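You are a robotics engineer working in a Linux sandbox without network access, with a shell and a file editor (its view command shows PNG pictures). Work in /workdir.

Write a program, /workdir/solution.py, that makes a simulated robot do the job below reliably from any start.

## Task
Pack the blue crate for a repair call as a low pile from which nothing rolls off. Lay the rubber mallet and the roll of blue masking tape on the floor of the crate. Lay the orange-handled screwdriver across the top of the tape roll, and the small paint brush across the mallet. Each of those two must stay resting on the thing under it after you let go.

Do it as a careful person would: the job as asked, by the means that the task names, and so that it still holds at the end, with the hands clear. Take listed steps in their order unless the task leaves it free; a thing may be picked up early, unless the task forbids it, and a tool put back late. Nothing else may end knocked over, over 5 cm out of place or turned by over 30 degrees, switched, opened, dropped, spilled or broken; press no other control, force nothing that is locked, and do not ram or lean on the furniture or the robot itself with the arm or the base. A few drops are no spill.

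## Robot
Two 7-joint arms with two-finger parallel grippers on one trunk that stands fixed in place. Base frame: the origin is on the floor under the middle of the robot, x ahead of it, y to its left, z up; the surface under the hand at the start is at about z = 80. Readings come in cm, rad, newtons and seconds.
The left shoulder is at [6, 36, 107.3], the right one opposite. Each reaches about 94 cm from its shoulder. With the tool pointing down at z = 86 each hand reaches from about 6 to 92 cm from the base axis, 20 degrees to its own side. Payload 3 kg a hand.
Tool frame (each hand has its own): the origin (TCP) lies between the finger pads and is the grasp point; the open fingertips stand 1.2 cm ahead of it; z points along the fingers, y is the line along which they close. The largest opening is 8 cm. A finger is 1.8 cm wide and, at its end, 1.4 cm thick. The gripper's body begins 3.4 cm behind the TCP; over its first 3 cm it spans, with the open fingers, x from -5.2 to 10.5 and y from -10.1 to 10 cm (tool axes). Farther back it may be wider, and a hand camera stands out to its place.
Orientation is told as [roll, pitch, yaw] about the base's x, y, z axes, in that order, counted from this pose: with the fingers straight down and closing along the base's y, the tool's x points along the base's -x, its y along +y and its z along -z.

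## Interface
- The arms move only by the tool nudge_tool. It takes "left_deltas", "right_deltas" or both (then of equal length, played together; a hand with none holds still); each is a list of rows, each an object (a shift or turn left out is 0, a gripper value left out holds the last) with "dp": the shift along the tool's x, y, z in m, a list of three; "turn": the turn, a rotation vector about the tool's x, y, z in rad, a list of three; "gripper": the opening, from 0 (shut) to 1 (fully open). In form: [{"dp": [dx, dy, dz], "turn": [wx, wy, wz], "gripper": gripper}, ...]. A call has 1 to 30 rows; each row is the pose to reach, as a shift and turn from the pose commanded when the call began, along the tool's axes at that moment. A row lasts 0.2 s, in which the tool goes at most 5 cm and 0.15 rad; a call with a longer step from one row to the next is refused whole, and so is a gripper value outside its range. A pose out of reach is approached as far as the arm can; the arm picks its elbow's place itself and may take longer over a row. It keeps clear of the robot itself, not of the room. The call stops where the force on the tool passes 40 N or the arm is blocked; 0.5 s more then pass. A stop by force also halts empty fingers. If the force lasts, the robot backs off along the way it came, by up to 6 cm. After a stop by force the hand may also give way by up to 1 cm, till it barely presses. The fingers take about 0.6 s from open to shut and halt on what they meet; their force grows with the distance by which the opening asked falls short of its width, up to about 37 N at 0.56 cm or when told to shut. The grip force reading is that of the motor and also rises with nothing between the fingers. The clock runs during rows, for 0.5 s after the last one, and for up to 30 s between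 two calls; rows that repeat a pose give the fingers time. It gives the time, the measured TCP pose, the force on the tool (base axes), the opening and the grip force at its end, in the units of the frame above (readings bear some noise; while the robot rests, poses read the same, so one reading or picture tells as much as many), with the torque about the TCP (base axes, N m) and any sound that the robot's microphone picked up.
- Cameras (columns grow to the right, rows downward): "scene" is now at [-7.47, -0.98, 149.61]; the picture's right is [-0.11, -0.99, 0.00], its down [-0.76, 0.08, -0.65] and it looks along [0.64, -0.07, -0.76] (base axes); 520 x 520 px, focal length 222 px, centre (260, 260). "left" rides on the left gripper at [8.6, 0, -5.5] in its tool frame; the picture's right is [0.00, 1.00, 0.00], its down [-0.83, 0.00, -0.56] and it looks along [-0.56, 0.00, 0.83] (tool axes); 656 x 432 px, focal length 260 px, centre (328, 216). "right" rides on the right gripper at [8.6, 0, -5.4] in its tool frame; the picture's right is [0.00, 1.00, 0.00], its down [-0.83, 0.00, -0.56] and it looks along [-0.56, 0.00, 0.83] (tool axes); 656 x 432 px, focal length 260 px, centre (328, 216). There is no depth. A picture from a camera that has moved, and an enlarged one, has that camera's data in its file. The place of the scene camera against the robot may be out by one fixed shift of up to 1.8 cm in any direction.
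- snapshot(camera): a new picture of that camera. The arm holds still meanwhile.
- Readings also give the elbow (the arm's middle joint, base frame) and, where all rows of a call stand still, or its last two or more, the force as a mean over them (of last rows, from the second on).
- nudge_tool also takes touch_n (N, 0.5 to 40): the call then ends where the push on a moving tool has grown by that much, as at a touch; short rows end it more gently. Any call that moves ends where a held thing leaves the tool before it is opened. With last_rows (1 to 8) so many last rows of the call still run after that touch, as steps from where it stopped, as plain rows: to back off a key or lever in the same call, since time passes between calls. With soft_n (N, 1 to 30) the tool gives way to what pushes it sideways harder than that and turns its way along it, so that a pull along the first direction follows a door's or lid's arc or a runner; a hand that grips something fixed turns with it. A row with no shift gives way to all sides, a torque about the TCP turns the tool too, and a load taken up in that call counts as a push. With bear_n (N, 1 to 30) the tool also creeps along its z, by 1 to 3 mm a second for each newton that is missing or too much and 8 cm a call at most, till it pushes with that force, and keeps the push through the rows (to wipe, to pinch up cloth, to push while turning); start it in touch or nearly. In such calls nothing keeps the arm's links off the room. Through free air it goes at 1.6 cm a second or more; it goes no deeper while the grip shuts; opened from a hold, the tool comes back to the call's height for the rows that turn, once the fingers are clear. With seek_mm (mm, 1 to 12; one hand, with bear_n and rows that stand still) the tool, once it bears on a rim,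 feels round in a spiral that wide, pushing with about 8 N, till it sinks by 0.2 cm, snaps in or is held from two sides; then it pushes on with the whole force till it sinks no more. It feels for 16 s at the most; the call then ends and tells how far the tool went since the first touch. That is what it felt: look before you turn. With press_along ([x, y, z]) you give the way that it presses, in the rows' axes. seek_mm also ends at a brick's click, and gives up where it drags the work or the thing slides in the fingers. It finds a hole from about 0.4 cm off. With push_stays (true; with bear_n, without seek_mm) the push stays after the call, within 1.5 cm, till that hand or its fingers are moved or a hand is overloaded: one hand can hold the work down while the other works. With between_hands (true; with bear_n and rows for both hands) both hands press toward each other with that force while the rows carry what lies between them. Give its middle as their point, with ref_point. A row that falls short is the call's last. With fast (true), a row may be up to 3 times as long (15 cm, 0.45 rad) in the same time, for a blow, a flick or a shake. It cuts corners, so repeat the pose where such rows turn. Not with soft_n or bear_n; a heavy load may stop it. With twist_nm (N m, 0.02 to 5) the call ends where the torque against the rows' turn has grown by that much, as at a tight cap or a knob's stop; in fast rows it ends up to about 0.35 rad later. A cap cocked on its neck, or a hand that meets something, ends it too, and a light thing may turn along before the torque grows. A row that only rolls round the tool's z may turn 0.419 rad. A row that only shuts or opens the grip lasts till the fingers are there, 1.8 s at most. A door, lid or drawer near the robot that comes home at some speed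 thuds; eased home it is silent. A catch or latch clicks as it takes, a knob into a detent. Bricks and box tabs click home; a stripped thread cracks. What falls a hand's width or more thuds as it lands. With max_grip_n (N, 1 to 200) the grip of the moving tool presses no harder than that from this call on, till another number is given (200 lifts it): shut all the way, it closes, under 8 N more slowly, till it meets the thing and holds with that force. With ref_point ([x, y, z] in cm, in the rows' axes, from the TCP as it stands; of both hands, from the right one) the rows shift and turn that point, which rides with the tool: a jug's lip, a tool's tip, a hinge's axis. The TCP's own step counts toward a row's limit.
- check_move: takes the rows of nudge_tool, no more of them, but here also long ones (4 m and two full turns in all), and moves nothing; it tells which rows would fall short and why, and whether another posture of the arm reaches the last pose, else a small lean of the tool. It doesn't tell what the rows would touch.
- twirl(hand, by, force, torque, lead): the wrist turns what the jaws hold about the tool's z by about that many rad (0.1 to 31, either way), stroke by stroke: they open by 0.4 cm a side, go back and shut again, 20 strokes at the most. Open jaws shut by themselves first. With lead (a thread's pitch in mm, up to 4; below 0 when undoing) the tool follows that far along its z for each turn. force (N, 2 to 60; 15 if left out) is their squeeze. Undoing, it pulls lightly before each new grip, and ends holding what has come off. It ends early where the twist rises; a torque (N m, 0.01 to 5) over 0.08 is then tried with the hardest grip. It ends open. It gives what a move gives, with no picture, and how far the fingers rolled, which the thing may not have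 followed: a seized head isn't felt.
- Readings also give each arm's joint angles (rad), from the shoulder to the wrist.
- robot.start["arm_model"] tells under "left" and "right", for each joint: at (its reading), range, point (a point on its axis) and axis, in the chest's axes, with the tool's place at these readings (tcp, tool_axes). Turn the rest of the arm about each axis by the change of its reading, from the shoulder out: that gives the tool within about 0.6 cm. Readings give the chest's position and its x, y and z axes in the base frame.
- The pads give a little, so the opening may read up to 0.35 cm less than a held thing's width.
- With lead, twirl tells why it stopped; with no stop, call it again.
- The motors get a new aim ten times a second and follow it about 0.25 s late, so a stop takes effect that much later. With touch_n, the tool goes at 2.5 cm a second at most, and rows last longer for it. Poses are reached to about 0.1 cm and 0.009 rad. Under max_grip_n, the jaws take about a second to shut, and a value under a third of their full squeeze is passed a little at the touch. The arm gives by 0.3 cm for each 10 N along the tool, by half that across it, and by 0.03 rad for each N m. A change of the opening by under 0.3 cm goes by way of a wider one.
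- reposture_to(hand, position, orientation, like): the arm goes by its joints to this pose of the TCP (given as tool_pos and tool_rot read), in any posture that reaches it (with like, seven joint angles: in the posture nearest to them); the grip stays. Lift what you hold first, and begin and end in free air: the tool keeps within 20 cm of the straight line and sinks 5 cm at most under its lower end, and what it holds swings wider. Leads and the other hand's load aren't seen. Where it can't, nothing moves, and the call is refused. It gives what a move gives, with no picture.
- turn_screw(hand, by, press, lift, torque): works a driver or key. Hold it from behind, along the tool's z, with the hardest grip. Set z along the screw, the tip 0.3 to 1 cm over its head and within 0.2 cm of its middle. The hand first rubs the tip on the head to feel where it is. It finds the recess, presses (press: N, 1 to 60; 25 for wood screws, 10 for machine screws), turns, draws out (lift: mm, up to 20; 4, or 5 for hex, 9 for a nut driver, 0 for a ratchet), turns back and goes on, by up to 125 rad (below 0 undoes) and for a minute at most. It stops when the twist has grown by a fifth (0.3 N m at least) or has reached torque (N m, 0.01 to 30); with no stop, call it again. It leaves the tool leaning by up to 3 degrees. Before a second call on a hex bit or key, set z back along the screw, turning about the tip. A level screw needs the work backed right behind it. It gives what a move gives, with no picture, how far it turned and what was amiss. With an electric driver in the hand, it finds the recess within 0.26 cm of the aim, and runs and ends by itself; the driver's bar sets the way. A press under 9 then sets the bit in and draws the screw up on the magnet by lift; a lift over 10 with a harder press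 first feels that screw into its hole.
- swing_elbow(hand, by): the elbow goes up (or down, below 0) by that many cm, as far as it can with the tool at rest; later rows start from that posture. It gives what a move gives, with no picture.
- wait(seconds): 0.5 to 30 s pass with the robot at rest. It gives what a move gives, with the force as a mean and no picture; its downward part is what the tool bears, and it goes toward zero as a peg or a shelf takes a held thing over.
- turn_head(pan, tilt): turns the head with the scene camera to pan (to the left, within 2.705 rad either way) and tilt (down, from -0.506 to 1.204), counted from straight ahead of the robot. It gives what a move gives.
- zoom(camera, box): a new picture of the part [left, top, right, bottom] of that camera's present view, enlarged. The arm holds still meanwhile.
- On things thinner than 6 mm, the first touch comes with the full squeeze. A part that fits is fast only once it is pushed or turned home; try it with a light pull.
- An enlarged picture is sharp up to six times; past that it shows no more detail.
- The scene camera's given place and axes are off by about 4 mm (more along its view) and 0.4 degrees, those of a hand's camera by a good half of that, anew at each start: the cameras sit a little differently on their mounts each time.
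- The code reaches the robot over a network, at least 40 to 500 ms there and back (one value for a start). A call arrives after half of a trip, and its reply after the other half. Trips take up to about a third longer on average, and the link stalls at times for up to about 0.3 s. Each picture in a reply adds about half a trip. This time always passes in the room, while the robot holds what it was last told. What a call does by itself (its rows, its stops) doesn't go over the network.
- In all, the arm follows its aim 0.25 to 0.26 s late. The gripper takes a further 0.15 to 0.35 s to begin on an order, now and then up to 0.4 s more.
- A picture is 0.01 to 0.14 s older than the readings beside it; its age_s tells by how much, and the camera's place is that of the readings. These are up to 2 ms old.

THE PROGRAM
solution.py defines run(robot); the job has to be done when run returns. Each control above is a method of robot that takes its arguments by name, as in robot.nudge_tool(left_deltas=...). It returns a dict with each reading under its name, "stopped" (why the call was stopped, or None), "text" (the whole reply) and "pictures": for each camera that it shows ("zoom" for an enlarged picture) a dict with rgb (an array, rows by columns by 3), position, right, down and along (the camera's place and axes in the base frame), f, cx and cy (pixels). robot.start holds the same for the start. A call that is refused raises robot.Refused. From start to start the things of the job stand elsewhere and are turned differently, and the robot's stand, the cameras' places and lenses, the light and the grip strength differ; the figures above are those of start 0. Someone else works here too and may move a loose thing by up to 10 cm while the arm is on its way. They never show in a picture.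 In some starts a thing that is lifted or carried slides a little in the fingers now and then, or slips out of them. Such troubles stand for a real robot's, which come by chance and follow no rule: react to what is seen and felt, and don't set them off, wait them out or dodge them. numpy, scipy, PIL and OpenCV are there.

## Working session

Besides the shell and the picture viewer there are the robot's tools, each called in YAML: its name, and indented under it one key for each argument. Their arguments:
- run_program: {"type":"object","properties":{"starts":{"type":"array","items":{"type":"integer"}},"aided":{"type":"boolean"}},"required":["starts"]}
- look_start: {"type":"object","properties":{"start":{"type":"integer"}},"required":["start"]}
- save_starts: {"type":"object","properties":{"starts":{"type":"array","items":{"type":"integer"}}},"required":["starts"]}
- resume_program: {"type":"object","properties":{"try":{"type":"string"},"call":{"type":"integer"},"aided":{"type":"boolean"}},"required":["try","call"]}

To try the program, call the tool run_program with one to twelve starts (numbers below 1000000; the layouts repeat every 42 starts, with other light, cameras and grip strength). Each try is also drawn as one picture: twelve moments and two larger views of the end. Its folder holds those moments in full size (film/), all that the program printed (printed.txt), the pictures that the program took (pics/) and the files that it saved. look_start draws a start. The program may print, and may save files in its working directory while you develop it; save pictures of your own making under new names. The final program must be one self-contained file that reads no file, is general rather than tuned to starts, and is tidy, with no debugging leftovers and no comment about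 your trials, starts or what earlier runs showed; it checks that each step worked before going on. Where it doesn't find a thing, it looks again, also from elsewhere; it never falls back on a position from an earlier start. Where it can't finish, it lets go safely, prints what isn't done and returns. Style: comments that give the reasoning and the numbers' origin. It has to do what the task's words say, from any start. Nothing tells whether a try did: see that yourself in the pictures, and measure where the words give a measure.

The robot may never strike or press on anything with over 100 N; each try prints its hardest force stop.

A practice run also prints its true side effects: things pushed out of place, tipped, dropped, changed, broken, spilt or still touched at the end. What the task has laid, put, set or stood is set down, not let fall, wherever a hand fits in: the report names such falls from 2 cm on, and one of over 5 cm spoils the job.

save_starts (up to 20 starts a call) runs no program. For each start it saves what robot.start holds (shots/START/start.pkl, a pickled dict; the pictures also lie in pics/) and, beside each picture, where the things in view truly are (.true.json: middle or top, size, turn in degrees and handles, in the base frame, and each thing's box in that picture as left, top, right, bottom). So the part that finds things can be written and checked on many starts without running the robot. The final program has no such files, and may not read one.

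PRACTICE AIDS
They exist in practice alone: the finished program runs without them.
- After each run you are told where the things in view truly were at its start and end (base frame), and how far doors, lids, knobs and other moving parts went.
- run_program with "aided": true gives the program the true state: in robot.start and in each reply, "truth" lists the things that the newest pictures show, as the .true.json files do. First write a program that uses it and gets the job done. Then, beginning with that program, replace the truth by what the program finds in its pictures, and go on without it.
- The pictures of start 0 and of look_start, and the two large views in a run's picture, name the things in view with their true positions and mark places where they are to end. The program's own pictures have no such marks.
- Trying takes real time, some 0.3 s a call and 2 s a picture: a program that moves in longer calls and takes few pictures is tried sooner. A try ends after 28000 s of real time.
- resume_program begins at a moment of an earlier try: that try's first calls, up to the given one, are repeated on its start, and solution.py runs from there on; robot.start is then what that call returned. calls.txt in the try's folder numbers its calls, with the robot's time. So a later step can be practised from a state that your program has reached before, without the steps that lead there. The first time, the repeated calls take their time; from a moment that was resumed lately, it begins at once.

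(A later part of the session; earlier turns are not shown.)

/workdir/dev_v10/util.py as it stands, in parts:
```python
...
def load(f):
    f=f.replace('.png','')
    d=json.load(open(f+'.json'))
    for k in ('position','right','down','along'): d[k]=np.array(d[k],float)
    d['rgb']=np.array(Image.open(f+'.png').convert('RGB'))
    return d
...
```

View /workdir/dev/m132.png

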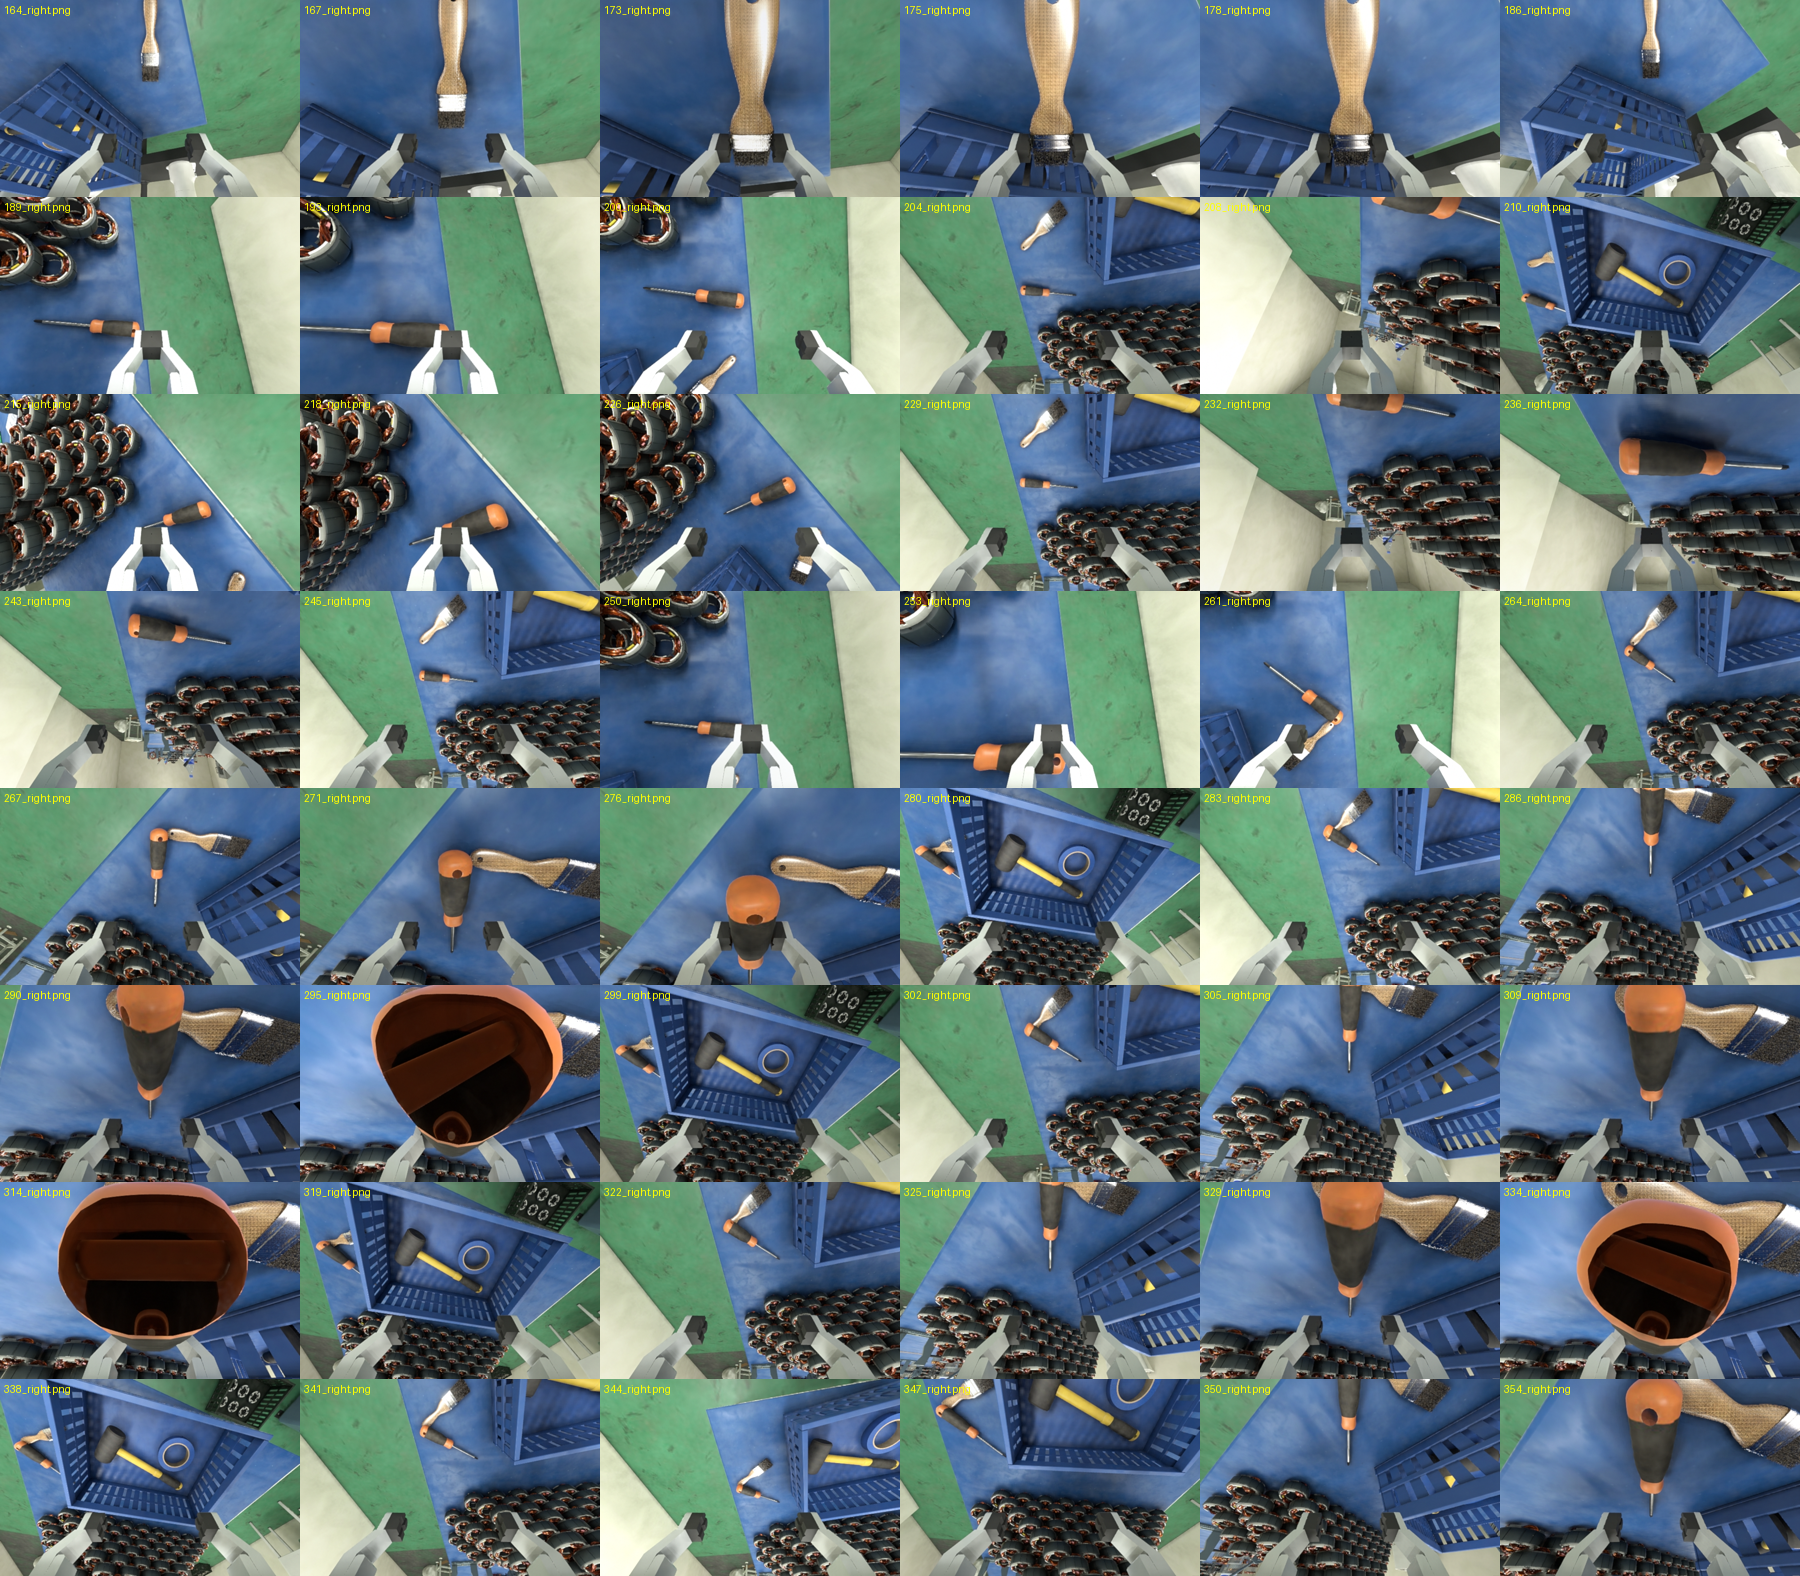

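View /workdir/dev/m139.png

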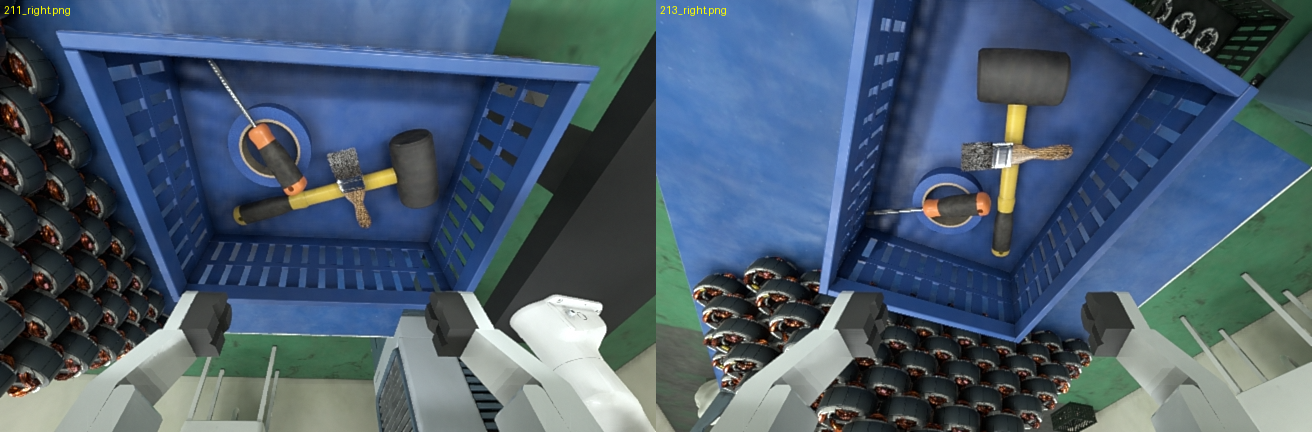

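```bash
cd /workdir; sed -n 1,345p dev/p3_plan.py
```

```text
# ------------------------------------------------------------------------------------ planning

HOVER_Z = 99.5      # TCP height at which the hand is clear of the rim
RELEASE = 1.6       # by so much the fingers open to let go
HOOK_GAP = 2.6      # from the crate's wall to the TCP: half the shut fingers and 1.2 cm to spare
IMPOSSIBLE = 1000.0  # cost of what cannot be done; an easy move costs about 0 to 3
LONGEST_SPAN = 71.3  # shoulder to wrist; the stretched arm measures 71.9
LEAST_BEND = 0.17    # forearm to tool; with less the wrist nears its singular, straight pose
TWIST_RANGE = (-3.648, 2.077)  # of the last joint

# The hand as balls (x, y, z, radius) in the tool's frame: body, side box, camera, last link, knob.
HAND = np.array([
    *((x, y, z, 0) for x, z in ((-2.1, -3.5), (2.1, -3.5), (-2.6, -9), (2.6, -9)) for y in np.linspace(-9.8, 9.8, 7)),
    *((x, y, -6, 0) for x in (-2.6, 2.6) for y in (-10.1, 10.1)),
    *((x, y, z, 0) for x, z in ((-5.2, -4.9), (-5.2, -8.8)) for y in (-1.6, 1.6)),
    *((x, y, z, 0) for x, z in ((8.7, -5.3), (10.6, -6.4), (9.5, -8.5)) for y in (-1.6, 1.6)), (6, 0, -8, 1.5),
    (0, 0, -14, 4.7), (0, 0, -20.7, 5.2), (0, -7.5, -13, 2), (0, 7.5, -13, 2)])


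def finger_points(opening):
    """Points in the tool's frame, for each opening: the eight corners of the fingertips, four of the
    knuckles, and three on the way along which the fingers shut."""
    tip, knuckle = corners((-0.9, 0.9), (0, 1.4), (1.2,)), corners((-1.0, 1.0), (2.0,), (-1.0,))
    points = np.r_[tip, tip * [1, -1, 1], knuckle, knuckle * [1, -1, 1], [(0, 0, 1.2)] * 3]
    sides = np.repeat([1, -1, 1, -1, 0.5, 0, -0.5], [4, 4, 2, 2, 1, 1, 1])[:, None] * [0, 0.5, 0]
    return points + np.asarray(opening)[..., None, None] * sides


def posture(side, tools):
    """The arm (side: 1 left, -1 right) at these tool poses, elbow up, from its link lengths.

    Returns shoulder-to-wrist span, the wrist's bend and twist, and balls that cover the forearm.
    """
    shoulder = np.array([6.0, 36.0 * side, 107.3])
    across, along = tools[..., :3, 0], tools[..., :3, 2]
    flange = tools[..., :3, 3] - 20.7 * along
    forearm = unit(flange - shoulder)
    for _ in range(5):  # the wrist sits 8.8 cm beside the tool's axis, toward the forearm
        inward = unit(np.sum(forearm * along, -1, keepdims=True) * along - forearm)
        wrist = flange + 8.8 * inward
        span = np.linalg.norm(wrist - shoulder, axis=-1, keepdims=True)
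        line = (wrist - shoulder) / span
        up = unit([0, 0, 1] - line[..., 2:] * line)
        drop = np.arccos(np.clip((span ** 2 + 39.28 ** 2 - 32.66 ** 2) / (2 * 39.28 * span), -1, 1)) + 0.211
        forearm = np.cos(drop) * line - np.sin(drop) * up
    bend = np.arcsin(np.clip(-np.sum(along * (np.sin(drop) * line + np.cos(drop) * up), -1), -1, 1))
    twist = side * np.arctan2(np.sum(np.cross(across, inward) * along, -1), np.sum(across * inward, -1))
    middle = np.mean(TWIST_RANGE)
    inner = side * np.cross(inward, along)  # the wrist's housing stands out to this side
    balls = [wrist - back * forearm + out * inner for back, out in ((0, 0), (0, 8), (9, 8), (18, 4), (28, 0))]
    return span[..., 0], bend, middle + wrap(twist - middle), np.stack(balls, -2), np.array([5.5, 5.3, 4.0, 5.5, 6.5])


def turn_between(side, a, b):
    """About how far the hand turns from a to b, going the way round that keeps the last joint in its range."""
    bearings = [np.arctan2(tool[..., 1, 3] - 36.0 * side, tool[..., 0, 3] - 6.0) for tool in (a, b)]
    return side * (posture(side, b)[2] - posture(side, a)[2]) + bearings[1] - bearings[0]


def strain(value, least, easy):
    """A cost that is 0 from `easy` on, 1 at `least` and impossible beyond."""
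    x = np.maximum(0, (easy - value) / (easy - least))
    return np.where(x > 1, IMPOSSIBLE * x, x * x)


def prism_distance(level, above):
    """Distance to an upright prism from the level distance to its outline and the height over its top."""
    return np.hypot(np.maximum(level, 0), np.maximum(above, 0)) + np.minimum(np.maximum(level, above), 0)


def bar_distance(points, bar):
    a, b, radius, _ = bar
    dx, dy = points[..., 0] - a[0], points[..., 1] - a[1]
    ux, uy = b[:2] - a[:2]
    t = np.clip((dx * ux + dy * uy) / (ux * ux + uy * uy + 1e-9), 0, 1)
    return np.hypot(dx - t * ux, dy - t * uy) - radius


def bars_at(bars, where):
    """A thing's bars in the base frame."""
    out = []
    for a, b, radius, top in bars:
        a, b = apply(where, [(*a, 0), (*b, 0)])
        out.append((a, b, radius, max(a[2], b[2]) + top))
    return out


def apart(thing, other):
    """Level clearance between two things."""
    points = apply(thing.pose, thing.balls)
    return min((bar_distance(points, bar) - thing.radii).min() for bar in bars_at(other.bars, other.pose))


def hover_over(tools, height=HOVER_Z):
    out = tools.copy()
    out[..., 2, 3] = np.maximum(out[..., 2, 3], height)
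    return out


def cheapest(costs, *arrays):
    """For each index on the first of three axes: the least cost and what belongs to it in each array."""
    at = np.arange(len(costs)), *np.unravel_index(costs.reshape(len(costs), -1).argmin(1), costs.shape[1:])
    return [a[at] for a in (costs, *arrays)]


class Grasps:
    """The ways to hold a thing: the tool's pose in its frame, the width gripped, and a cost."""

    def __init__(self, thing):
        hold, pitch, roll = combos(np.arange(len(thing.holds)), np.linspace(-0.84, 0.84, 15), thing.rolls)
        x, y, z, yaw, self.width, cost = np.array(thing.holds, float)[hold].T
        # Most things lie a little aslant; taking that out lets a plain grasp be upright.
        self.tool = pose(x, y, z, pitch=-thing.pitch) @ pose(yaw=yaw, pitch=pitch, roll=roll) @ DOWN
        self.firm = ~np.isnan(cost)
        self.plain = np.isin(np.round(np.abs(pitch), 2), (0.0, 0.36)) & (roll == 0)
        self.cost = np.where(self.firm, cost, 2.0) + 3 * pitch ** 2 + 12 * roll ** 2
        body = apply(self.tool, HAND[:, :3])  # leaning far, it would meet the thing itself
        free = [prism_distance(bar_distance(body, bar), body[..., 2] - bar[3]) for bar in bars_at(thing.bars, pose())]
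        self.cost += strain((np.min(free, 0) - HAND[:, 3]).min(-1), 0.0, 1.0)


class Room:
    """What is known of table, pile, crate and things, and what it costs to work among them."""

    def __init__(self):
        self.things = self.mallet, self.tape, self.screwdriver, self.brush = Mallet(), Tape(), Screwdriver(), Brush()
        self.screwdriver.support, self.brush.support = self.tape, self.mallet
        self.grasps = {thing: Grasps(thing) for thing in self.things}
        self.crate = None
        self.near = self.right = self.left = self.pile_end = None
        self.pile_front = np.inf
        self.failures = []  # tool poses at which something went wrong

    def in_crate(self, points):
        return (np.abs(apply(inverse(self.crate), points)[..., :2]) < RIM_INNER).all(-1)

    def holds(self, thing):
        return thing.pose is not None and self.in_crate(thing.pose[None, :3, 3])[0]

    def move_crate(self, where):
        for thing in filter(self.holds, self.things):
            thing.pose = where @ inverse(self.crate) @ thing.pose
        self.crate = where

    def surface(self, where):
        return np.where(self.in_crate(where[..., None, :3, 3])[..., 0], FLOOR_Z, TABLE_Z)

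    def flat(self, thing, where):
        return thing.lying(*where[:2, 3], yaw_of(where), self.surface(where))

    def lies_flat(self, thing, where):
        return where[2, 3] < self.surface(where) + thing.height + 1.0 and tilt_of(where) < 0.17

    def can_slide(self, thing):
        """Not if it is up on the rim or leans on it."""
        return thing.pose[2, 3] < FLOOR_Z + 6.0

    def rest(self, thing, where, others):
        """How the thing would rest at this place and heading: with its centre of mass as low as the
        surface and those of the others that lie flat there allow."""
        surface, flat = self.surface(where), self.flat(thing, where)
        points, ground = apply(flat, thing.balls), np.zeros(len(thing.balls))
        for other in others:
            if self.lies_flat(other, other.pose):
                for bar in bars_at(other.bars, other.pose):
                    ground = np.maximum(ground, (bar_distance(points, bar) < -0.3) * (bar[3] - 0.3 - surface))
        slopes = np.linspace(-0.6, 0.6, 25)
        lifts = (ground + np.outer(slopes, thing.balls[:, 0] - thing.balance)).max(1)
        k = np.argmin(lifts + 1.5 * np.abs(slopes))  # within 1.5 cm of balance it is taken to lie level
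        return raised(flat, lifts[k]) @ pose(thing.balance, pitch=slopes[k]) @ pose(-thing.balance)

    def wall_distance(self, points, inside):
        """Distance to the crate for points (N, M, 3) that belong inside or outside it (N)."""
        uv = np.abs(apply(inverse(self.crate), points)[..., :2])
        outer = prism_distance(*np.moveaxis(uv - CRATE_HALF, -1, 0))
        level = np.where(inside[..., None], (RIM_INNER - uv).min(-1), outer)
        return prism_distance(level, points[..., 2] - RIM_Z)

    def pile_distance(self, points):
        return prism_distance(self.pile_front - points[..., 0], self.pile_end - points[..., 1])

    def edge_distance(self, points):
        x, y = points[..., 0], points[..., 1]
        return np.minimum(x - self.near, np.minimum(y - self.right, self.left - y))

    def edge_cost(self, thing, poses):
        """A thing that rolls or slips near the table's edge is lost; they bounce up to 20 cm far."""
        centres = apply(poses, [(thing.balance, 0, 0)])[..., 0, :]
        return 6 * strain(self.edge_distance(centres), 0.0, 20.0) * (self.surface(poses) == TABLE_Z)

    def known(self, but=None):
        return [thing for thing in self.things if thing is not but and thing.pose is not None]

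    def others(self, thing):
        """Bars of all that is in the way of work on this thing: its support is not, but for its bulk."""
        bars = []
        for other in self.known(but=thing):
            supports = other is thing.support and self.holds(other)
            bars += bars_at(other.bars[:other.bulky] if supports else other.bars, other.pose)
        return bars

    def clearance(self, side, tools, opening, bars):
        """How near forearm, hand and fingers come to crate, pile, table and the bars, at each tool pose."""
        balls, radii = posture(side, tools)[3:]
        body = np.concatenate([balls, apply(tools, HAND[:, :3])], -2)
        points = np.concatenate([body, apply(tools, finger_points(opening))], -2)
        free = np.minimum(self.wall_distance(points, self.in_crate(tools[:, :3, 3])), self.pile_distance(points))
        # The crate's corners are thickened, as they could poke in between the hand's points.
        posts = [(corner, corner, 1.0, RIM_Z) for corner in apply(self.crate, CRATE_CORNERS)]
        for bar in bars + posts:  # loose things are seen from close by and give way, so they may come nearer
            free = np.minimum(free, prism_distance(bar_distance(points, bar), points[..., 2] - bar[3]) + 0.4)
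        of_body, of_fingers = np.split(free, [body.shape[1]], axis=1)
        of_body = np.minimum(of_body, body[..., 2] - self.surface(tools)[:, None]) - np.r_[radii, HAND[:, 3]]
        return np.minimum(of_body.min(1), of_fingers.min(1))

    def hand_cost(self, side, tools, opening, bars, slack=0.0):
        """Cost of coming straight down to these tool poses: reach, wrist limits and clearance.

        With a slack of 1 the limits keep almost no margin for error.
        """
        span, bend, twist = posture(side, np.array([tools, hover_over(tools)]))[:3]
        twist_left = np.minimum(twist.min(0) - TWIST_RANGE[0], TWIST_RANGE[1] - twist.max(0))
        cost = (strain(-span.max(0), -LONGEST_SPAN - 0.45 * slack, -69.0)
                + strain(bend.min(0), LEAST_BEND - 0.05 * slack, 0.45)
                + strain(twist_left, 0.2 - 0.1 * slack, 0.6))
        for failure in self.failures:  # so that the next try differs
            cost += 2.0 * (gap(tools, failure) < 1.5) * (1 + (angle_between(tools, failure) < 0.2))
        some = cost < IMPOSSIBLE  # clearance is dear to compute
        free = self.clearance(side, tools[some], np.broadcast_to(opening, some.shape)[some], bars)
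        cost[some] += 3 * strain(free, 0.8 - 0.6 * slack, 2.5)
        return cost

    def free_space(self, thing, poses, bars, thin=0.0):
        """Level clearance of the thing at these poses from crate, pile, the bars and the table's edge.

        Its parts with a radius under `thin` are left out.
        """
        points = apply(poses, thing.balls)
        inside = self.in_crate(poses[..., None, :3, 3])[..., 0]
        free = np.minimum(self.wall_distance(points, inside), self.pile_distance(points))
        for bar in bars:
            free = np.minimum(free, bar_distance(points, bar))
        free = np.where(inside[..., None], free, np.minimum(free, self.edge_distance(points) + 1.0))
        return (free - thing.radii)[..., thing.radii > thin].min(-1)

    def picks(self, side, thing, where, which, ends=None):
        """The best pick for each chosen grasp (and pose of the thing, if there are several), with
        little turning from there to the tool poses `ends`.

        Returns cost, tool pose, opening, and the thing's pose once the fingers have shut.
        """
        grasps = self.grasps[thing]
        width = grasps.width[which, None, None]
        frames = (where[..., None, :, :] @ thing.same)[..., None, :, :]
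        tools = frames @ grasps.tool[which, None, None]
        # Beside a wall the open hand may come down off centre; shutting then draws the thing over.
        aside = np.array([0.0, -1.0, 1.0])
        draw = (aside * (3.3 - width / 2))[..., None] * tools[..., :3, 1]
        tools, frames = (shifted(np.broadcast_to(f, draw.shape[:3] + (4, 4)), draw) for f in (tools, frames))
        opening = np.broadcast_to(np.where(aside == 0, np.minimum(width + 2.6, 8.0), 8.0), draw.shape[:3])
        # A leaning hand is drawn back until its lowest fingertip clears the surface.
        lowest = apply(tools, finger_points(opening)[..., :8, :])[..., 2].min(-1)
        back = np.maximum(0, self.surface(tools) + 0.25 - lowest) / -tools[..., 2, 2]
        tools = shifted(tools, -back[..., None] * tools[..., :3, 2])
        bars = self.others(thing) + (bars_at(thing.bars[:thing.bulky], where) if where.ndim == 2 else [])
        cost = np.empty(draw.shape[:3])
        for firm in (True, False):  # a hold for dragging may be on the bulk itself
            rows = grasps.firm[which] == firm
            cost[rows] = self.hand_cost(side, tools[rows], opening[rows], bars if firm else self.others(thing))
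        cost += 3 * strain(-back, -0.7, 0.0) + 3 * np.abs(aside) + 2 * tilt_of(tools) ** 2
        if ends is not None:
            cost += 0.5 * np.abs(turn_between(side, tools, ends[:, None, None]))
        return cheapest(cost, tools, opening, frames)

    def places(self, side, thing, goals, goal_costs, held, width, slack=0.0, now=None, loyalty=0.0):
        """The best set-down for each hold (the tool in the thing's frame): cost, tool pose, thing's pose.

        `loyalty` is the cost of each radian and each 10 cm from the tool pose `now`.
        """
        frames = goals[:, None] @ thing.same
        tools = frames @ held[:, None, None]
        cost = self.hand_cost(side, tools, np.reshape(width + RELEASE, (-1, 1, 1)), self.others(thing), slack)
        cost += goal_costs[:, None] + 2 * tilt_of(tools) ** 2
        if thing is self.screwdriver:  # leaning sideways, a fingertip would come down before the handle
            cost += strain(-np.abs(tools[..., 2, 1]), -0.1, 0.0)
        if now is not None:
            turn = np.maximum(angle_between(now, tools), np.abs(turn_between(side, now, tools)))
            cost += loyalty * (turn + gap(now, tools) / 10)
        return cheapest(cost, tools, np.broadcast_to(frames, tools.shape))

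    def spots(self, spacing, margin):
        """Points on the table and the crate's floor, up to `margin` from the table's edge, short of the pile."""
        x, y = combos(np.arange(self.near + margin, self.pile_front + 8, spacing),
                      np.arange(self.right + margin, self.left - margin, spacing))
        points = np.c_[x, y, 0 * x]
        points[:, 2] = np.where(self.in_crate(points), FLOOR_Z, TABLE_Z)
        return points[self.pile_distance(points) > 0]

    def stops(self, thing, avoiding=None):
        """Free poses in which the thing could be put down for a while; if it is to make way for
        another, on the table and a hand's width from that."""
        spots = self.spots(4.0, 3.0)
        index, turn = combos(np.arange(len(spots)), around(1 if thing is self.tape else 12))
        x, y, z = spots[index].T
        stops = thing.lying(x, y, yaw_of(thing.pose) + turn, z)
        bars = [(a, b, radius + 8.0 * (other is avoiding), top)
                for other in self.known(but=thing) for a, b, radius, top in bars_at(other.bars, other.pose)]
        return stops[(self.free_space(thing, stops, bars) > 2.5) & ((z == TABLE_Z) | (avoiding is None))]

    def ceiling(self):
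        """The highest point on the table, but for the pile. A thing that is lost may lie on the rim;
        the mallet may lean on it, and then stands up to z = 108."""
        tops = [bar[3] for thing in self.known() for bar in bars_at(thing.bars, thing.pose)]
        lost = [108.0 if thing is self.mallet else RIM_Z + 4.0 for thing in self.things if thing.pose is None]
        return max([RIM_Z, *tops, *lost])

    def ground(self, points, radii, carried):
        """The top of what lies within 2.5 cm of under each ball. Flat things are taken to be anywhere."""
        uv = np.abs(apply(inverse(self.crate), points)[..., :2])
        wall = np.maximum((RIM_INNER - uv).min(-1), prism_distance(*np.moveaxis(uv - CRATE_HALF, -1, 0)))
        top = np.where(wall < radii + 2.5, RIM_Z, TABLE_Z + 2.0)
        for other in self.known(but=carried):
            for bar in bars_at(other.bars, other.pose):
                top = np.maximum(top, (bar_distance(points, bar) < radii + 2.5) * bar[3])
        return top

    def free_path(self, side, start, end, carried=None, held=None):
        """Tool poses from start to end, in reach and off the pile. The empty hand goes over everything;
        a carried thing rises only where it must, so that it never has far to fall."""
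        turns = Rotation.from_matrix((np.array([start, end]) @ DOWN)[:, :3, :3])
        headings = 2 * np.arctan2(*turns.as_quat()[:, 2:].T)
        leans = (Rotation.from_rotvec(np.outer(-headings, (0, 0, 1))) * turns).as_rotvec()
        shoulder, turn = np.array([6.0, 36.0 * side]), turn_between(side, start, end)
        turn += wrap(headings[1] - headings[0] - turn)
        share = np.linspace(0, 1, int(max(gap(start, end) / 2, abs(turn) / 0.06)) + 2)
        position = start[:3, 3] + np.outer(share, end[:3, 3] - start[:3, 3])
        lean = leans[0] + np.outer(share, leans[1] - leans[0])
        load = apply(inverse(held), carried.underside) if carried else np.zeros((0, 3))
        body = np.r_[HAND[:, :3], finger_points(8.0), load]
        radii = np.pad(HAND[:, 3], (0, len(body) - len(HAND)))
        for _ in range(40):
            tools = pose(*position.T, headings[0] + share * turn)
            tools[:, :3, :3] = tools[:, :3, :3] @ Rotation.from_rotvec(lean).as_matrix()
            tools = tools @ DOWN
            span, bend = posture(side, tools)[:2]
```

```bash
cd /workdir; sed -n 346,670p dev/p3_plan.py
```

```text
            points = apply(tools, body)
            ground = self.ground(points, radii, carried) if carried else self.ceiling()
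            height = position[:, 2] + (ground + 2.5 + radii - points[..., 2]).max(1)
            height = np.maximum.accumulate(np.maximum(height, np.r_[height[1:], 0]))  # up a step early, and staying up
            position[:, 2] = np.maximum(position[:, 2], height)
            position[:, 0] -= np.maximum(0, (points[..., 0] + radii).max(1) + 3.0 - self.pile_front)
            position[:, :2] -= unit(position[:, :2] - shoulder) * np.maximum(0, span - LONGEST_SPAN)[:, None]
            lean *= 1 - 0.5 * np.clip(LEAST_BEND + 0.03 - bend, 0, 0.2)[:, None]
            if np.abs(position - tools[:, :3, 3]).max() < 0.05 and bend.min() > LEAST_BEND + 0.02:
                break
        return tools


def floor_goal(room, thing, mirror):
    """The mallet lies 21 degrees off the long walls, head near one end, and the tape in the corner left
    free. That leaves about 2 cm round all four things and the hand."""
    u, v = mirror
    if thing is room.tape:
        return room.crate @ thing.lying(8.0 * u, 2.5 * v, 0.0, 0.0)
    return room.crate @ thing.lying(-0.4 * u, -4.0 * v, np.arctan2(v * np.sin(0.37), -u * np.cos(0.37)), 0.0)


BRUSH_RISE = 1.38  # from the shaft's axis to that of the brush on it


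def brush_goals(mallet):
    """The brush square across the shaft, either way round, and a cost that favours the mallet's middle."""
    x, yaw = combos(np.arange(-1.0, 5.1, 1.0), (-np.pi / 2, np.pi / 2))
    return mallet @ pose(x, 0, BRUSH_RISE, yaw) @ pose(-Brush.balance), 0.08 * x ** 2


def screwdriver_goals(tape):
    """The screwdriver over the tape's middle in any direction. With that middle under x = -3 its handle
    beds in the near side of the ring and its shaft on the far side, tip 4 degrees down."""
    yaw = around(48)
    return pose(*tape[:2, 3], FLOOR_Z + 2.5 + 1.15, yaw, 0.07) @ pose(3.0), np.zeros(len(yaw))


def top_goals(room, thing, mallet, tape):
    """The goals of screwdriver or brush that have room, with mallet and tape at these poses."""
    mallet_bars, tape_bars = bars_at(room.mallet.bars, mallet), bars_at(room.tape.bars, tape)
    goals, costs = brush_goals(mallet)
    bars = tape_bars + mallet_bars[:room.mallet.bulky]
    if thing is room.brush and room.holds(room.screwdriver):
        bars += bars_at(room.screwdriver.bars, room.screwdriver.pose)
    costs = costs + 4 * strain(room.free_space(room.brush, goals, bars), 0.3, 2.0)
    if thing is room.screwdriver:  # it must leave room for the brush
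        brushes = np.argsort(costs)[:4]
        bars = mallet_bars + [bar for k in brushes for bar in bars_at(room.brush.bars, goals[k])]
        goals, costs = screwdriver_goals(tape)
        costs = costs + 4 * strain(room.free_space(thing, goals, bars), 0.3, 2.0)
    keep = costs <= max(costs.min(), IMPOSSIBLE - 1)
    return goals[keep], costs[keep]


def goals_for(room, thing, mirror, laid):
    """Poses in which the thing may end, and their costs, given the things laid so far."""
    if thing.support is None:
        return floor_goal(room, thing, mirror)[None], np.zeros(1)
    bases = (base.pose if base in laid and base.pose is not None else floor_goal(room, base, mirror)
             for base in (room.mallet, room.tape))
    return top_goals(room, thing, *bases)


# A carry ends in the crate or, with a stop, somewhere from where that can be done. A stroke moves
# a thing without a grasp, and a haul moves the crate.
Carry = namedtuple('Carry', 'cost side tool opening gripped width firm stop')
Stroke = namedtuple('Stroke', 'cost side start end result')
Haul = namedtuple('Haul', 'cost side start shift')
SIDES = (1, -1)


def plan_carry(room, thing, goals, goal_costs):
    """The cheapest way to take the thing straight to one of the goals, and the cost of placing alone."""
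    grasps = room.grasps[thing]
    firm = np.flatnonzero(grasps.firm)
    plans, placing = [], np.inf
    for side in SIDES:
        place, ends, _ = room.places(side, thing, goals, goal_costs, grasps.tool[firm], grasps.width[firm])
        place += grasps.cost[firm]
        pick, tools, openings, frames = room.picks(side, thing, thing.pose, firm, ends)
        cost = pick + place
        k = np.argmin(cost)
        plans.append(Carry(cost[k], side, tools[k], openings[k], frames[k], grasps.width[firm[k]], True, None))
        placing = min(placing, place.min())
    return min(plans, key=lambda plan: plan.cost), placing


def plan_stopover(room, thing, goals, goal_costs, stops, inside_cost=0.0):
    """The cheapest way to lift or drag the thing to a stop from which either arm can take it on, or None."""
    grasps = room.grasps[thing]
    firm = np.flatnonzero(grasps.firm)
    onward = np.full(len(stops), np.inf)
    for side in SIDES:
        place = room.places(side, thing, goals, goal_costs, grasps.tool[firm], grasps.width[firm])[0]
        place = np.minimum(place, 12.0) + grasps.cost[firm]  # what blocks the goal now may be gone by then
        for k in np.argsort(place)[:3] if len(stops) else ():
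            onward = np.minimum(onward, place[k] + room.picks(side, thing, stops, np.full(len(stops), firm[k]))[0])
    turns = np.abs(wrap(yaw_of(stops) - yaw_of(thing.pose)))
    onward = 2 * onward + 0.04 * gap(stops, thing.pose) + 0.4 * turns  # doubled, as a stop is for making it easy
    onward += inside_cost * (room.surface(stops) > TABLE_Z) + room.edge_cost(thing, stops)
    stops, turns, onward = (a[onward < IMPOSSIBLE] for a in (stops, turns, onward))
    plans, others = [], room.others(thing)
    for side in SIDES if len(stops) else ():
        pick, tools, openings, frames = room.picks(side, thing, thing.pose, np.arange(len(grasps.cost)))
        pick += grasps.cost
        order = np.argsort(pick)[:np.sum(pick < IMPOSSIBLE)]
        for k in (*order[grasps.firm[order]][:12], *order[~grasps.firm[order]][:8 * room.can_slide(thing)]):
            held = inverse(frames[k]) @ tools[k]
            carry = Carry(pick[k], side, tools[k], openings[k], frames[k], grasps.width[k], grasps.firm[k], None)
            if grasps.firm[k]:
                cost, _, stop = room.places(side, thing, stops, onward, held[None], grasps.width[k])
                plans.append(carry._replace(cost=pick[k] + cost[0], stop=stop[0]))
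                continue
            # A drag needs a free straight way, for the thing and for the hand.
            ends = stops @ inverse(room.flat(thing, thing.pose)) @ frames[k]
            cost = onward + room.hand_cost(side, ends @ held, openings[k], others) + strain(-turns, -0.6, 0.0)
            for j in np.argsort(cost)[:8]:
                way = blend(frames[k], ends[j], np.linspace(0, 1, 12))
                if (cost[j] < IMPOSSIBLE and is_free(room, thing, way, others)
                        and room.hand_cost(side, way @ held, grasps.width[k], others).max() < IMPOSSIBLE):
                    plans.append(carry._replace(cost=pick[k] + cost[j], stop=ends[j]))
                    break
    return min(plans, key=lambda plan: plan.cost, default=None)


def is_free(room, thing, way, bars, thin=0.0):
    """Whether the thing can slide through these poses: never tighter than 1 cm, or than at first."""
    free = room.free_space(thing, way, bars, thin)
    return free.min() > min(1.0, free[0] - 0.2)


def awkwardness(room, side, thing, poses):
    """By how many cm the best plain grasp lacks reach or room, for each pose of the thing."""
    grasps = room.grasps[thing]
    plain = (thing.same[::3, None] if thing is room.tape else np.eye(4)) @ grasps.tool[grasps.plain]
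    tools = poses[:, None] @ plain.reshape(-1, 4, 4)
    width, cost = (np.resize(a[grasps.plain], tools.shape[:2]).ravel() for a in (grasps.width, grasps.cost))
    free = room.clearance(side, tools.reshape(-1, 4, 4), width + 2.6, room.others(thing))
    lack = np.maximum(0, posture(side, hover_over(tools))[0].ravel() - 68.0) + np.maximum(0, 2.0 - free) + 0.5 * cost
    return lack.reshape(len(poses), -1).min(1)


def pushed(thing, where, spots, shifts, spread):
    """The poses through which the thing goes as each of these spots of it is pushed by its shift.

    It yields by sliding and turning, in the shares that the spread of its friction sets.
    """
    way = [np.tile(where, (len(spots), 1, 1))]
    for _ in range(4):
        middle = apply(way[-1], [(thing.rub[0], 0, 0)])[:, 0]
        lever = (apply(way[-1], spots[:, None])[:, 0] - middle) * [1, 1, 0]
        turn = np.cross(lever, shifts / 4) / (spread ** 2 + (lever ** 2).sum(1))[:, None]
        way.append(pose(*(middle + shifts / 4 - np.cross(turn, lever)).T, turn[:, 2]) @ pose(*-middle.T) @ way[-1])
    return np.stack(way, 1)


def stroking_hands():
    """Poses of the shut hand at six points along a stroke, lowest point at the origin, and their costs.

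    It may lean any way, and straighten up as it goes.
    """
    yaw, toward, lean, ease = combos(around(16), around(16), np.linspace(0, 0.84, 8), (1.0, 0.7))
    hands = pose(yaw=toward, pitch=-np.linspace(lean, lean * ease, 6)) @ pose(yaw=yaw - toward) @ DOWN
    tip = np.clip(-hands[..., 2, :3] / 0.2, -1, 1) * [0.9, 1.4, 1.2]
    return shifted(hands, -np.einsum('...ij,...j->...i', hands[..., :3, :3], tip)), 2 * lean ** 2 + (1 - ease)


def plan_stroke(room, thing):
    """The cheapest stroke of the shut fingertips that brings the thing nearer or off a wall, or None.

    Set on the table behind the thing they rake it along surely; on top of it they need friction.
    """
    if not room.can_slide(thing):
        return None
    side = 1 if thing.pose[1, 3] > 0 else -1
    index, turn, length, on_top = combos(np.arange(len(thing.spots)), around(16), (3.8, 7.0), (False, True))
    x, y, top, half = np.array(thing.spots)[index].T
    across = np.abs(np.sin(turn)) if thing is not room.tape else (x * np.cos(turn) + y * np.sin(turn) > 4.6) * 1.0
    spread = np.full(len(index), thing.rub[1])
    fit = (across > 0.67) | on_top & (thing is not room.tape)
    if thing is room.screwdriver:  # its rubber sticks to the table: from the top it only rolls, onto its next flat
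        fit &= ~on_top | (across > 0.99) & (length < 4.0) & (half > 1.0)
        spread[on_top] = np.inf
    surface, bearing = room.surface(thing.pose), yaw_of(thing.pose) + turn
    direction = np.c_[np.cos(bearing), np.sin(bearing), 0 * bearing]
    ways = pushed(thing, room.flat(thing, thing.pose), np.c_[x, y, top], direction * length[:, None], spread)
    others, bulk = room.others(thing), bars_at(thing.bars[:thing.bulky], thing.pose)
    free = [k for k in np.flatnonzero(fit) if is_free(room, thing, ways[k], others, thin=0.5)]
    lack = awkwardness(room, side, thing, np.r_[ways[free, -1], thing.pose[None]])
    prices = 0.7 * lack[:-1] + (on_top * (3.0 - across))[free]
    prices += room.edge_cost(thing, ways[free, -1]) - room.edge_cost(thing, thing.pose)
    hands, hand_costs = stroking_hands()
    best = Stroke(IMPOSSIBLE, *[None] * 4)
    # At the very end of its reach the hand may come down short of the best spot on top.
    options = [(price + 3 * short, k, short) for price, after, k in zip(prices, lack, free) if after < lack[-1] - 0.4
               for short in ((0.0, 0.7, 1.4) if on_top[k] else (0.0,))]
    for price, k, short in sorted(options):
        if price >= best.cost:
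            break
        behind = 0.2 + 0.7 * across[k] - short if on_top[k] else (half[k] + 1.9) / across[k]
        spot = apply(thing.pose, [(x[k], y[k], 0)])[0] - behind * direction[k]
        spot[2] = spot[2] + top[k] - 0.3 if on_top[k] else surface + 0.4
        cost = price + hand_costs + room.hand_cost(side, shifted(hands[0], spot), 0.0, others + bulk, 0.8)
        some = np.argsort(cost)[:300]
        way = np.linspace(spot, spot + (length[k] + behind / 2) * direction[k], len(hands))
        tools = shifted(hands[:, some], way[:, None])
        cost = cost[some] + room.hand_cost(side, tools[1:], 0.0, others, 0.8).max(0)
        if cost.min() < best.cost:
            best = Stroke(cost.min(), side, *tools[[0, -1], cost.argmin()], ways[k, -1])
    return best if best.cost < IMPOSSIBLE else None


def plan_topple(room, mallet):
    """The cheapest stroke over the top of the head that lays a mallet flat which stands on the head's face."""
    flat, others = room.flat(mallet, mallet.pose), room.others(mallet)
    top = apply(mallet.pose, [(13.1, 5.05 * np.sign(mallet.pose[2, 1]), 0)])[0]
    top[2] = room.surface(flat) + 9.8  # 0.5 cm short of the head's height, to be sure of touching
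    hands, hand_costs = stroking_hands()
    plans = []
    for side, way in itertools.product(SIDES, (-1, 1)):
        # It tips over after 4.7 cm. The head's middle then goes 7.5 cm round the end of the handle.
        tools = shifted(hands, np.linspace(top, top + 6.0 * way * flat[:3, 1], len(hands))[:, None])
        result = flat @ pose(-15.0, yaw=way * 7.5 / 28.1) @ pose(15.0)
        cost = hand_costs + room.hand_cost(side, tools, 0.0, others, 0.8).max(0)
        cost += room.edge_cost(mallet, result) + 2 * max(0.0, 2.0 - room.free_space(mallet, result, others))
        plans.append(Stroke(cost.min(), side, *tools[[0, -1], cost.argmin()], result))
    return min(plans, key=cost_of)


def plan_move(room, thing, goals, goal_costs, ready=True):
    """The next move for this thing, or None: the plain carry if it is easy, else the cheapest of all ways.

    Unless the pile is ready for it, it is only taken out of the crate.
    """
    if thing is room.mallet and abs(thing.pose[2, 1]) > 0.94:  # past a roll of 64 degrees it tips onto its face
        topple = plan_topple(room, thing)
        if topple.cost < IMPOSSIBLE:
            return topple
    best = plan_carry(room, thing, goals, goal_costs)[0] if ready else None
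    planners = ((lambda: plan_stopover(room, thing, goals, goal_costs, room.stops(thing), 0.0 if ready else 10.0), 3.0),
                (lambda: plan_stroke(room, thing), 10.0))
    for planner, surcharge in planners:  # for the further moves that must follow
        if cost_of(best) > max(9.0, surcharge + 3.0):
            plan = planner()
            if cost_of(plan) + surcharge < cost_of(best):
                best = plan._replace(cost=plan.cost + surcharge)
    return best if cost_of(best) < IMPOSSIBLE else None


def cost_of(plan):
    return IMPOSSIBLE if plan is None else min(plan.cost, IMPOSSIBLE)


def blocker(room, thing, plan, replan):
    """The nearest neighbour, if the thing would be much easier to get at without its neighbours."""
    near = {other: other.pose for other in room.known(but=thing) if apart(thing, other) < 12.0}
    if cost_of(plan) < 20.0 or not near:
        return None
    nearest = min(near, key=lambda other: apart(thing, other))
    for other in near:
        other.pose = None
    unhindered = cost_of(replan())
    for other, where in near.items():
        other.pose = where
    return nearest if unhindered + 12.0 < cost_of(plan) else None


def plan_haul(room, shift):
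    """How to slide the crate by this shift, or None if it would meet something or hang far over an edge.

    The shut fingertips hook inside the wall that goes first, in line with the middle, so it trails straight.
    """
    end = shifted(room.crate, shift)
    to_edge = room.edge_distance(np.array([room.crate, end])[:, :3, 3])
    to_pile = room.pile_distance(apply(end, CRATE_CORNERS))
    if to_edge[1] < min(to_edge[0] - 1.0, 12.0) or to_pile.min() < 1.5:
        return None
    for thing in itertools.filterfalse(room.holds, room.known()):
        way = blend(thing.pose, shifted(thing.pose, -shift), np.linspace(0, 1, 12))  # as the crate sees it
        free = (room.wall_distance(apply(way, thing.balls), np.array(False)) - thing.radii).min(1)
        if free.min() < min(1.0, free[0] - 0.2):
            return None
    along = np.abs(unit(shift) @ room.crate[:3, :2])
    hook = room.crate[:3, 3] + unit(shift) / (along / (RIM_INNER - HOOK_GAP)).max()
    hands = pose(*hook[:2], RIM_Z - 1.0, around(24)) @ DOWN
    costs = {side: sum(room.hand_cost(side, hover_over(shifted(hands, share * shift)), 0.0, []) for share in (0, 1))
             for side in SIDES}
    return min((Haul(cost.min(), side, hands[cost.argmin()], shift) for side, cost in costs.items()), key=cost_of)


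def plan_making_room(room, thing, plan, replan, home):
    """A haul from which the crate can go home again, if the thing would be much easier to get at after it."""
    crate, best, least = room.crate, None, cost_of(plan) - 15.0
    if cost_of(plan) < 20.0 or room.holds(thing):
        return None
    for length, bearing in itertools.product((10.0, 17.0, 24.0), around(12)):
        shift = length * np.array([np.cos(bearing), np.sin(bearing), 0.0])
        haul = plan_haul(room, shift)
        cost = cost_of(haul) + 0.2 * length
        if cost < min(least, 20.0):
            room.move_crate(shifted(crate, shift))
            cost += cost_of(plan_haul(room, (home - room.crate)[:3, 3])) + cost_of(replan())
            room.move_crate(crate)
            if cost < least:
                best, least = haul, cost
    return best


def best_mirror(room):
    """Of the floor plan's four mirror images, the one that is easiest to fill."""
    found = [thing.pose for thing in room.things]
    totals = {}
    for mirror in itertools.product((-1, 1), repeat=2):
        totals[mirror] = 0.0
        for done, thing in enumerate(room.things):
            goals, costs = goals_for(room, thing, mirror, room.things[:done])
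            direct, placing = plan_carry(room, thing, goals, costs)
            totals[mirror] += min(direct.cost, 8.0 + placing) + placing
            thing.pose = goals[np.argmin(costs)]
        for thing, where in zip(room.things, found):
            thing.pose = where
    return min(totals, key=totals.get)
```

```bash
cd /workdir; python - <<'EOF'
import json,glob,numpy as np
for n in (271,276,290,295,309,314,329,334,354,359,361,364):
    d=json.load(open(glob.glob(f'runs/042_start132/pics/{n:03d}_*.json')[0]))
    r,dn,al=(np.array(d[k]) for k in ('right','down','along'))
    # tool axes
    x=-0.83*dn-0.56*al; z=-0.56*dn+0.83*al
    tcp=np.array(d['position'])-8.6*x+5.4*z
    print(n,np.round(tcp,1),'tool z',np.round(z,2),'x',np.round(x,2),'tilt',round(np.degrees(np.arccos(-z[2]/np.linalg.norm(z))),1))
EOF
```

```text
271 [ 84.6 -48.2  86.8] tool z [ 0.06 -0.05 -1.  ] x [-0.69 -0.73 -0.01] tilt 4.5
276 [ 84.6 -48.1  85. ] tool z [ 0.06 -0.06 -1.  ] x [-0.69 -0.73 -0.  ] tilt 4.7
290 [ 82.5 -43.4  86.8] tool z [ 0.16  0.19 -0.97] x [-0.64 -0.73 -0.25] tilt 14.2
295 [ 82.8 -43.2  84.8] tool z [ 0.15  0.18 -0.97] x [-0.63 -0.74 -0.24] tilt 13.7
309 [ 83.1 -43.5  86.6] tool z [ 0.15  0.19 -0.97] x [-0.62 -0.75 -0.24] tilt 14.0
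314 [ 83.2 -43.1  84.6] tool z [ 0.16  0.19 -0.97] x [-0.62 -0.74 -0.25] tilt 14.4
329 [ 82.8 -43.5  86.7] tool z [ 0.16  0.18 -0.97] x [-0.63 -0.74 -0.24] tilt 14.0
334 [ 83.  -43.5  84.6] tool z [ 0.16  0.19 -0.97] x [-0.63 -0.74 -0.25] tilt 14.2
354 [ 84.2 -45.   86.6] tool z [ 0.14  0.2  -0.97] x [-0.57 -0.79 -0.24] tilt 14.1
359 [ 84.2 -44.8  84.7] tool z [ 0.13  0.2  -0.97] x [-0.56 -0.79 -0.24] tilt 13.9
361 [66.7 -3.9 99.7] tool z [ 0.15  0.21 -0.97] x [-0.58 -0.77 -0.26] tilt 15.0
364 [66.5 -4.1 87.2] tool z [ 0.15  0.21 -0.97] x [-0.58 -0.77 -0.26] tilt 15.0
```

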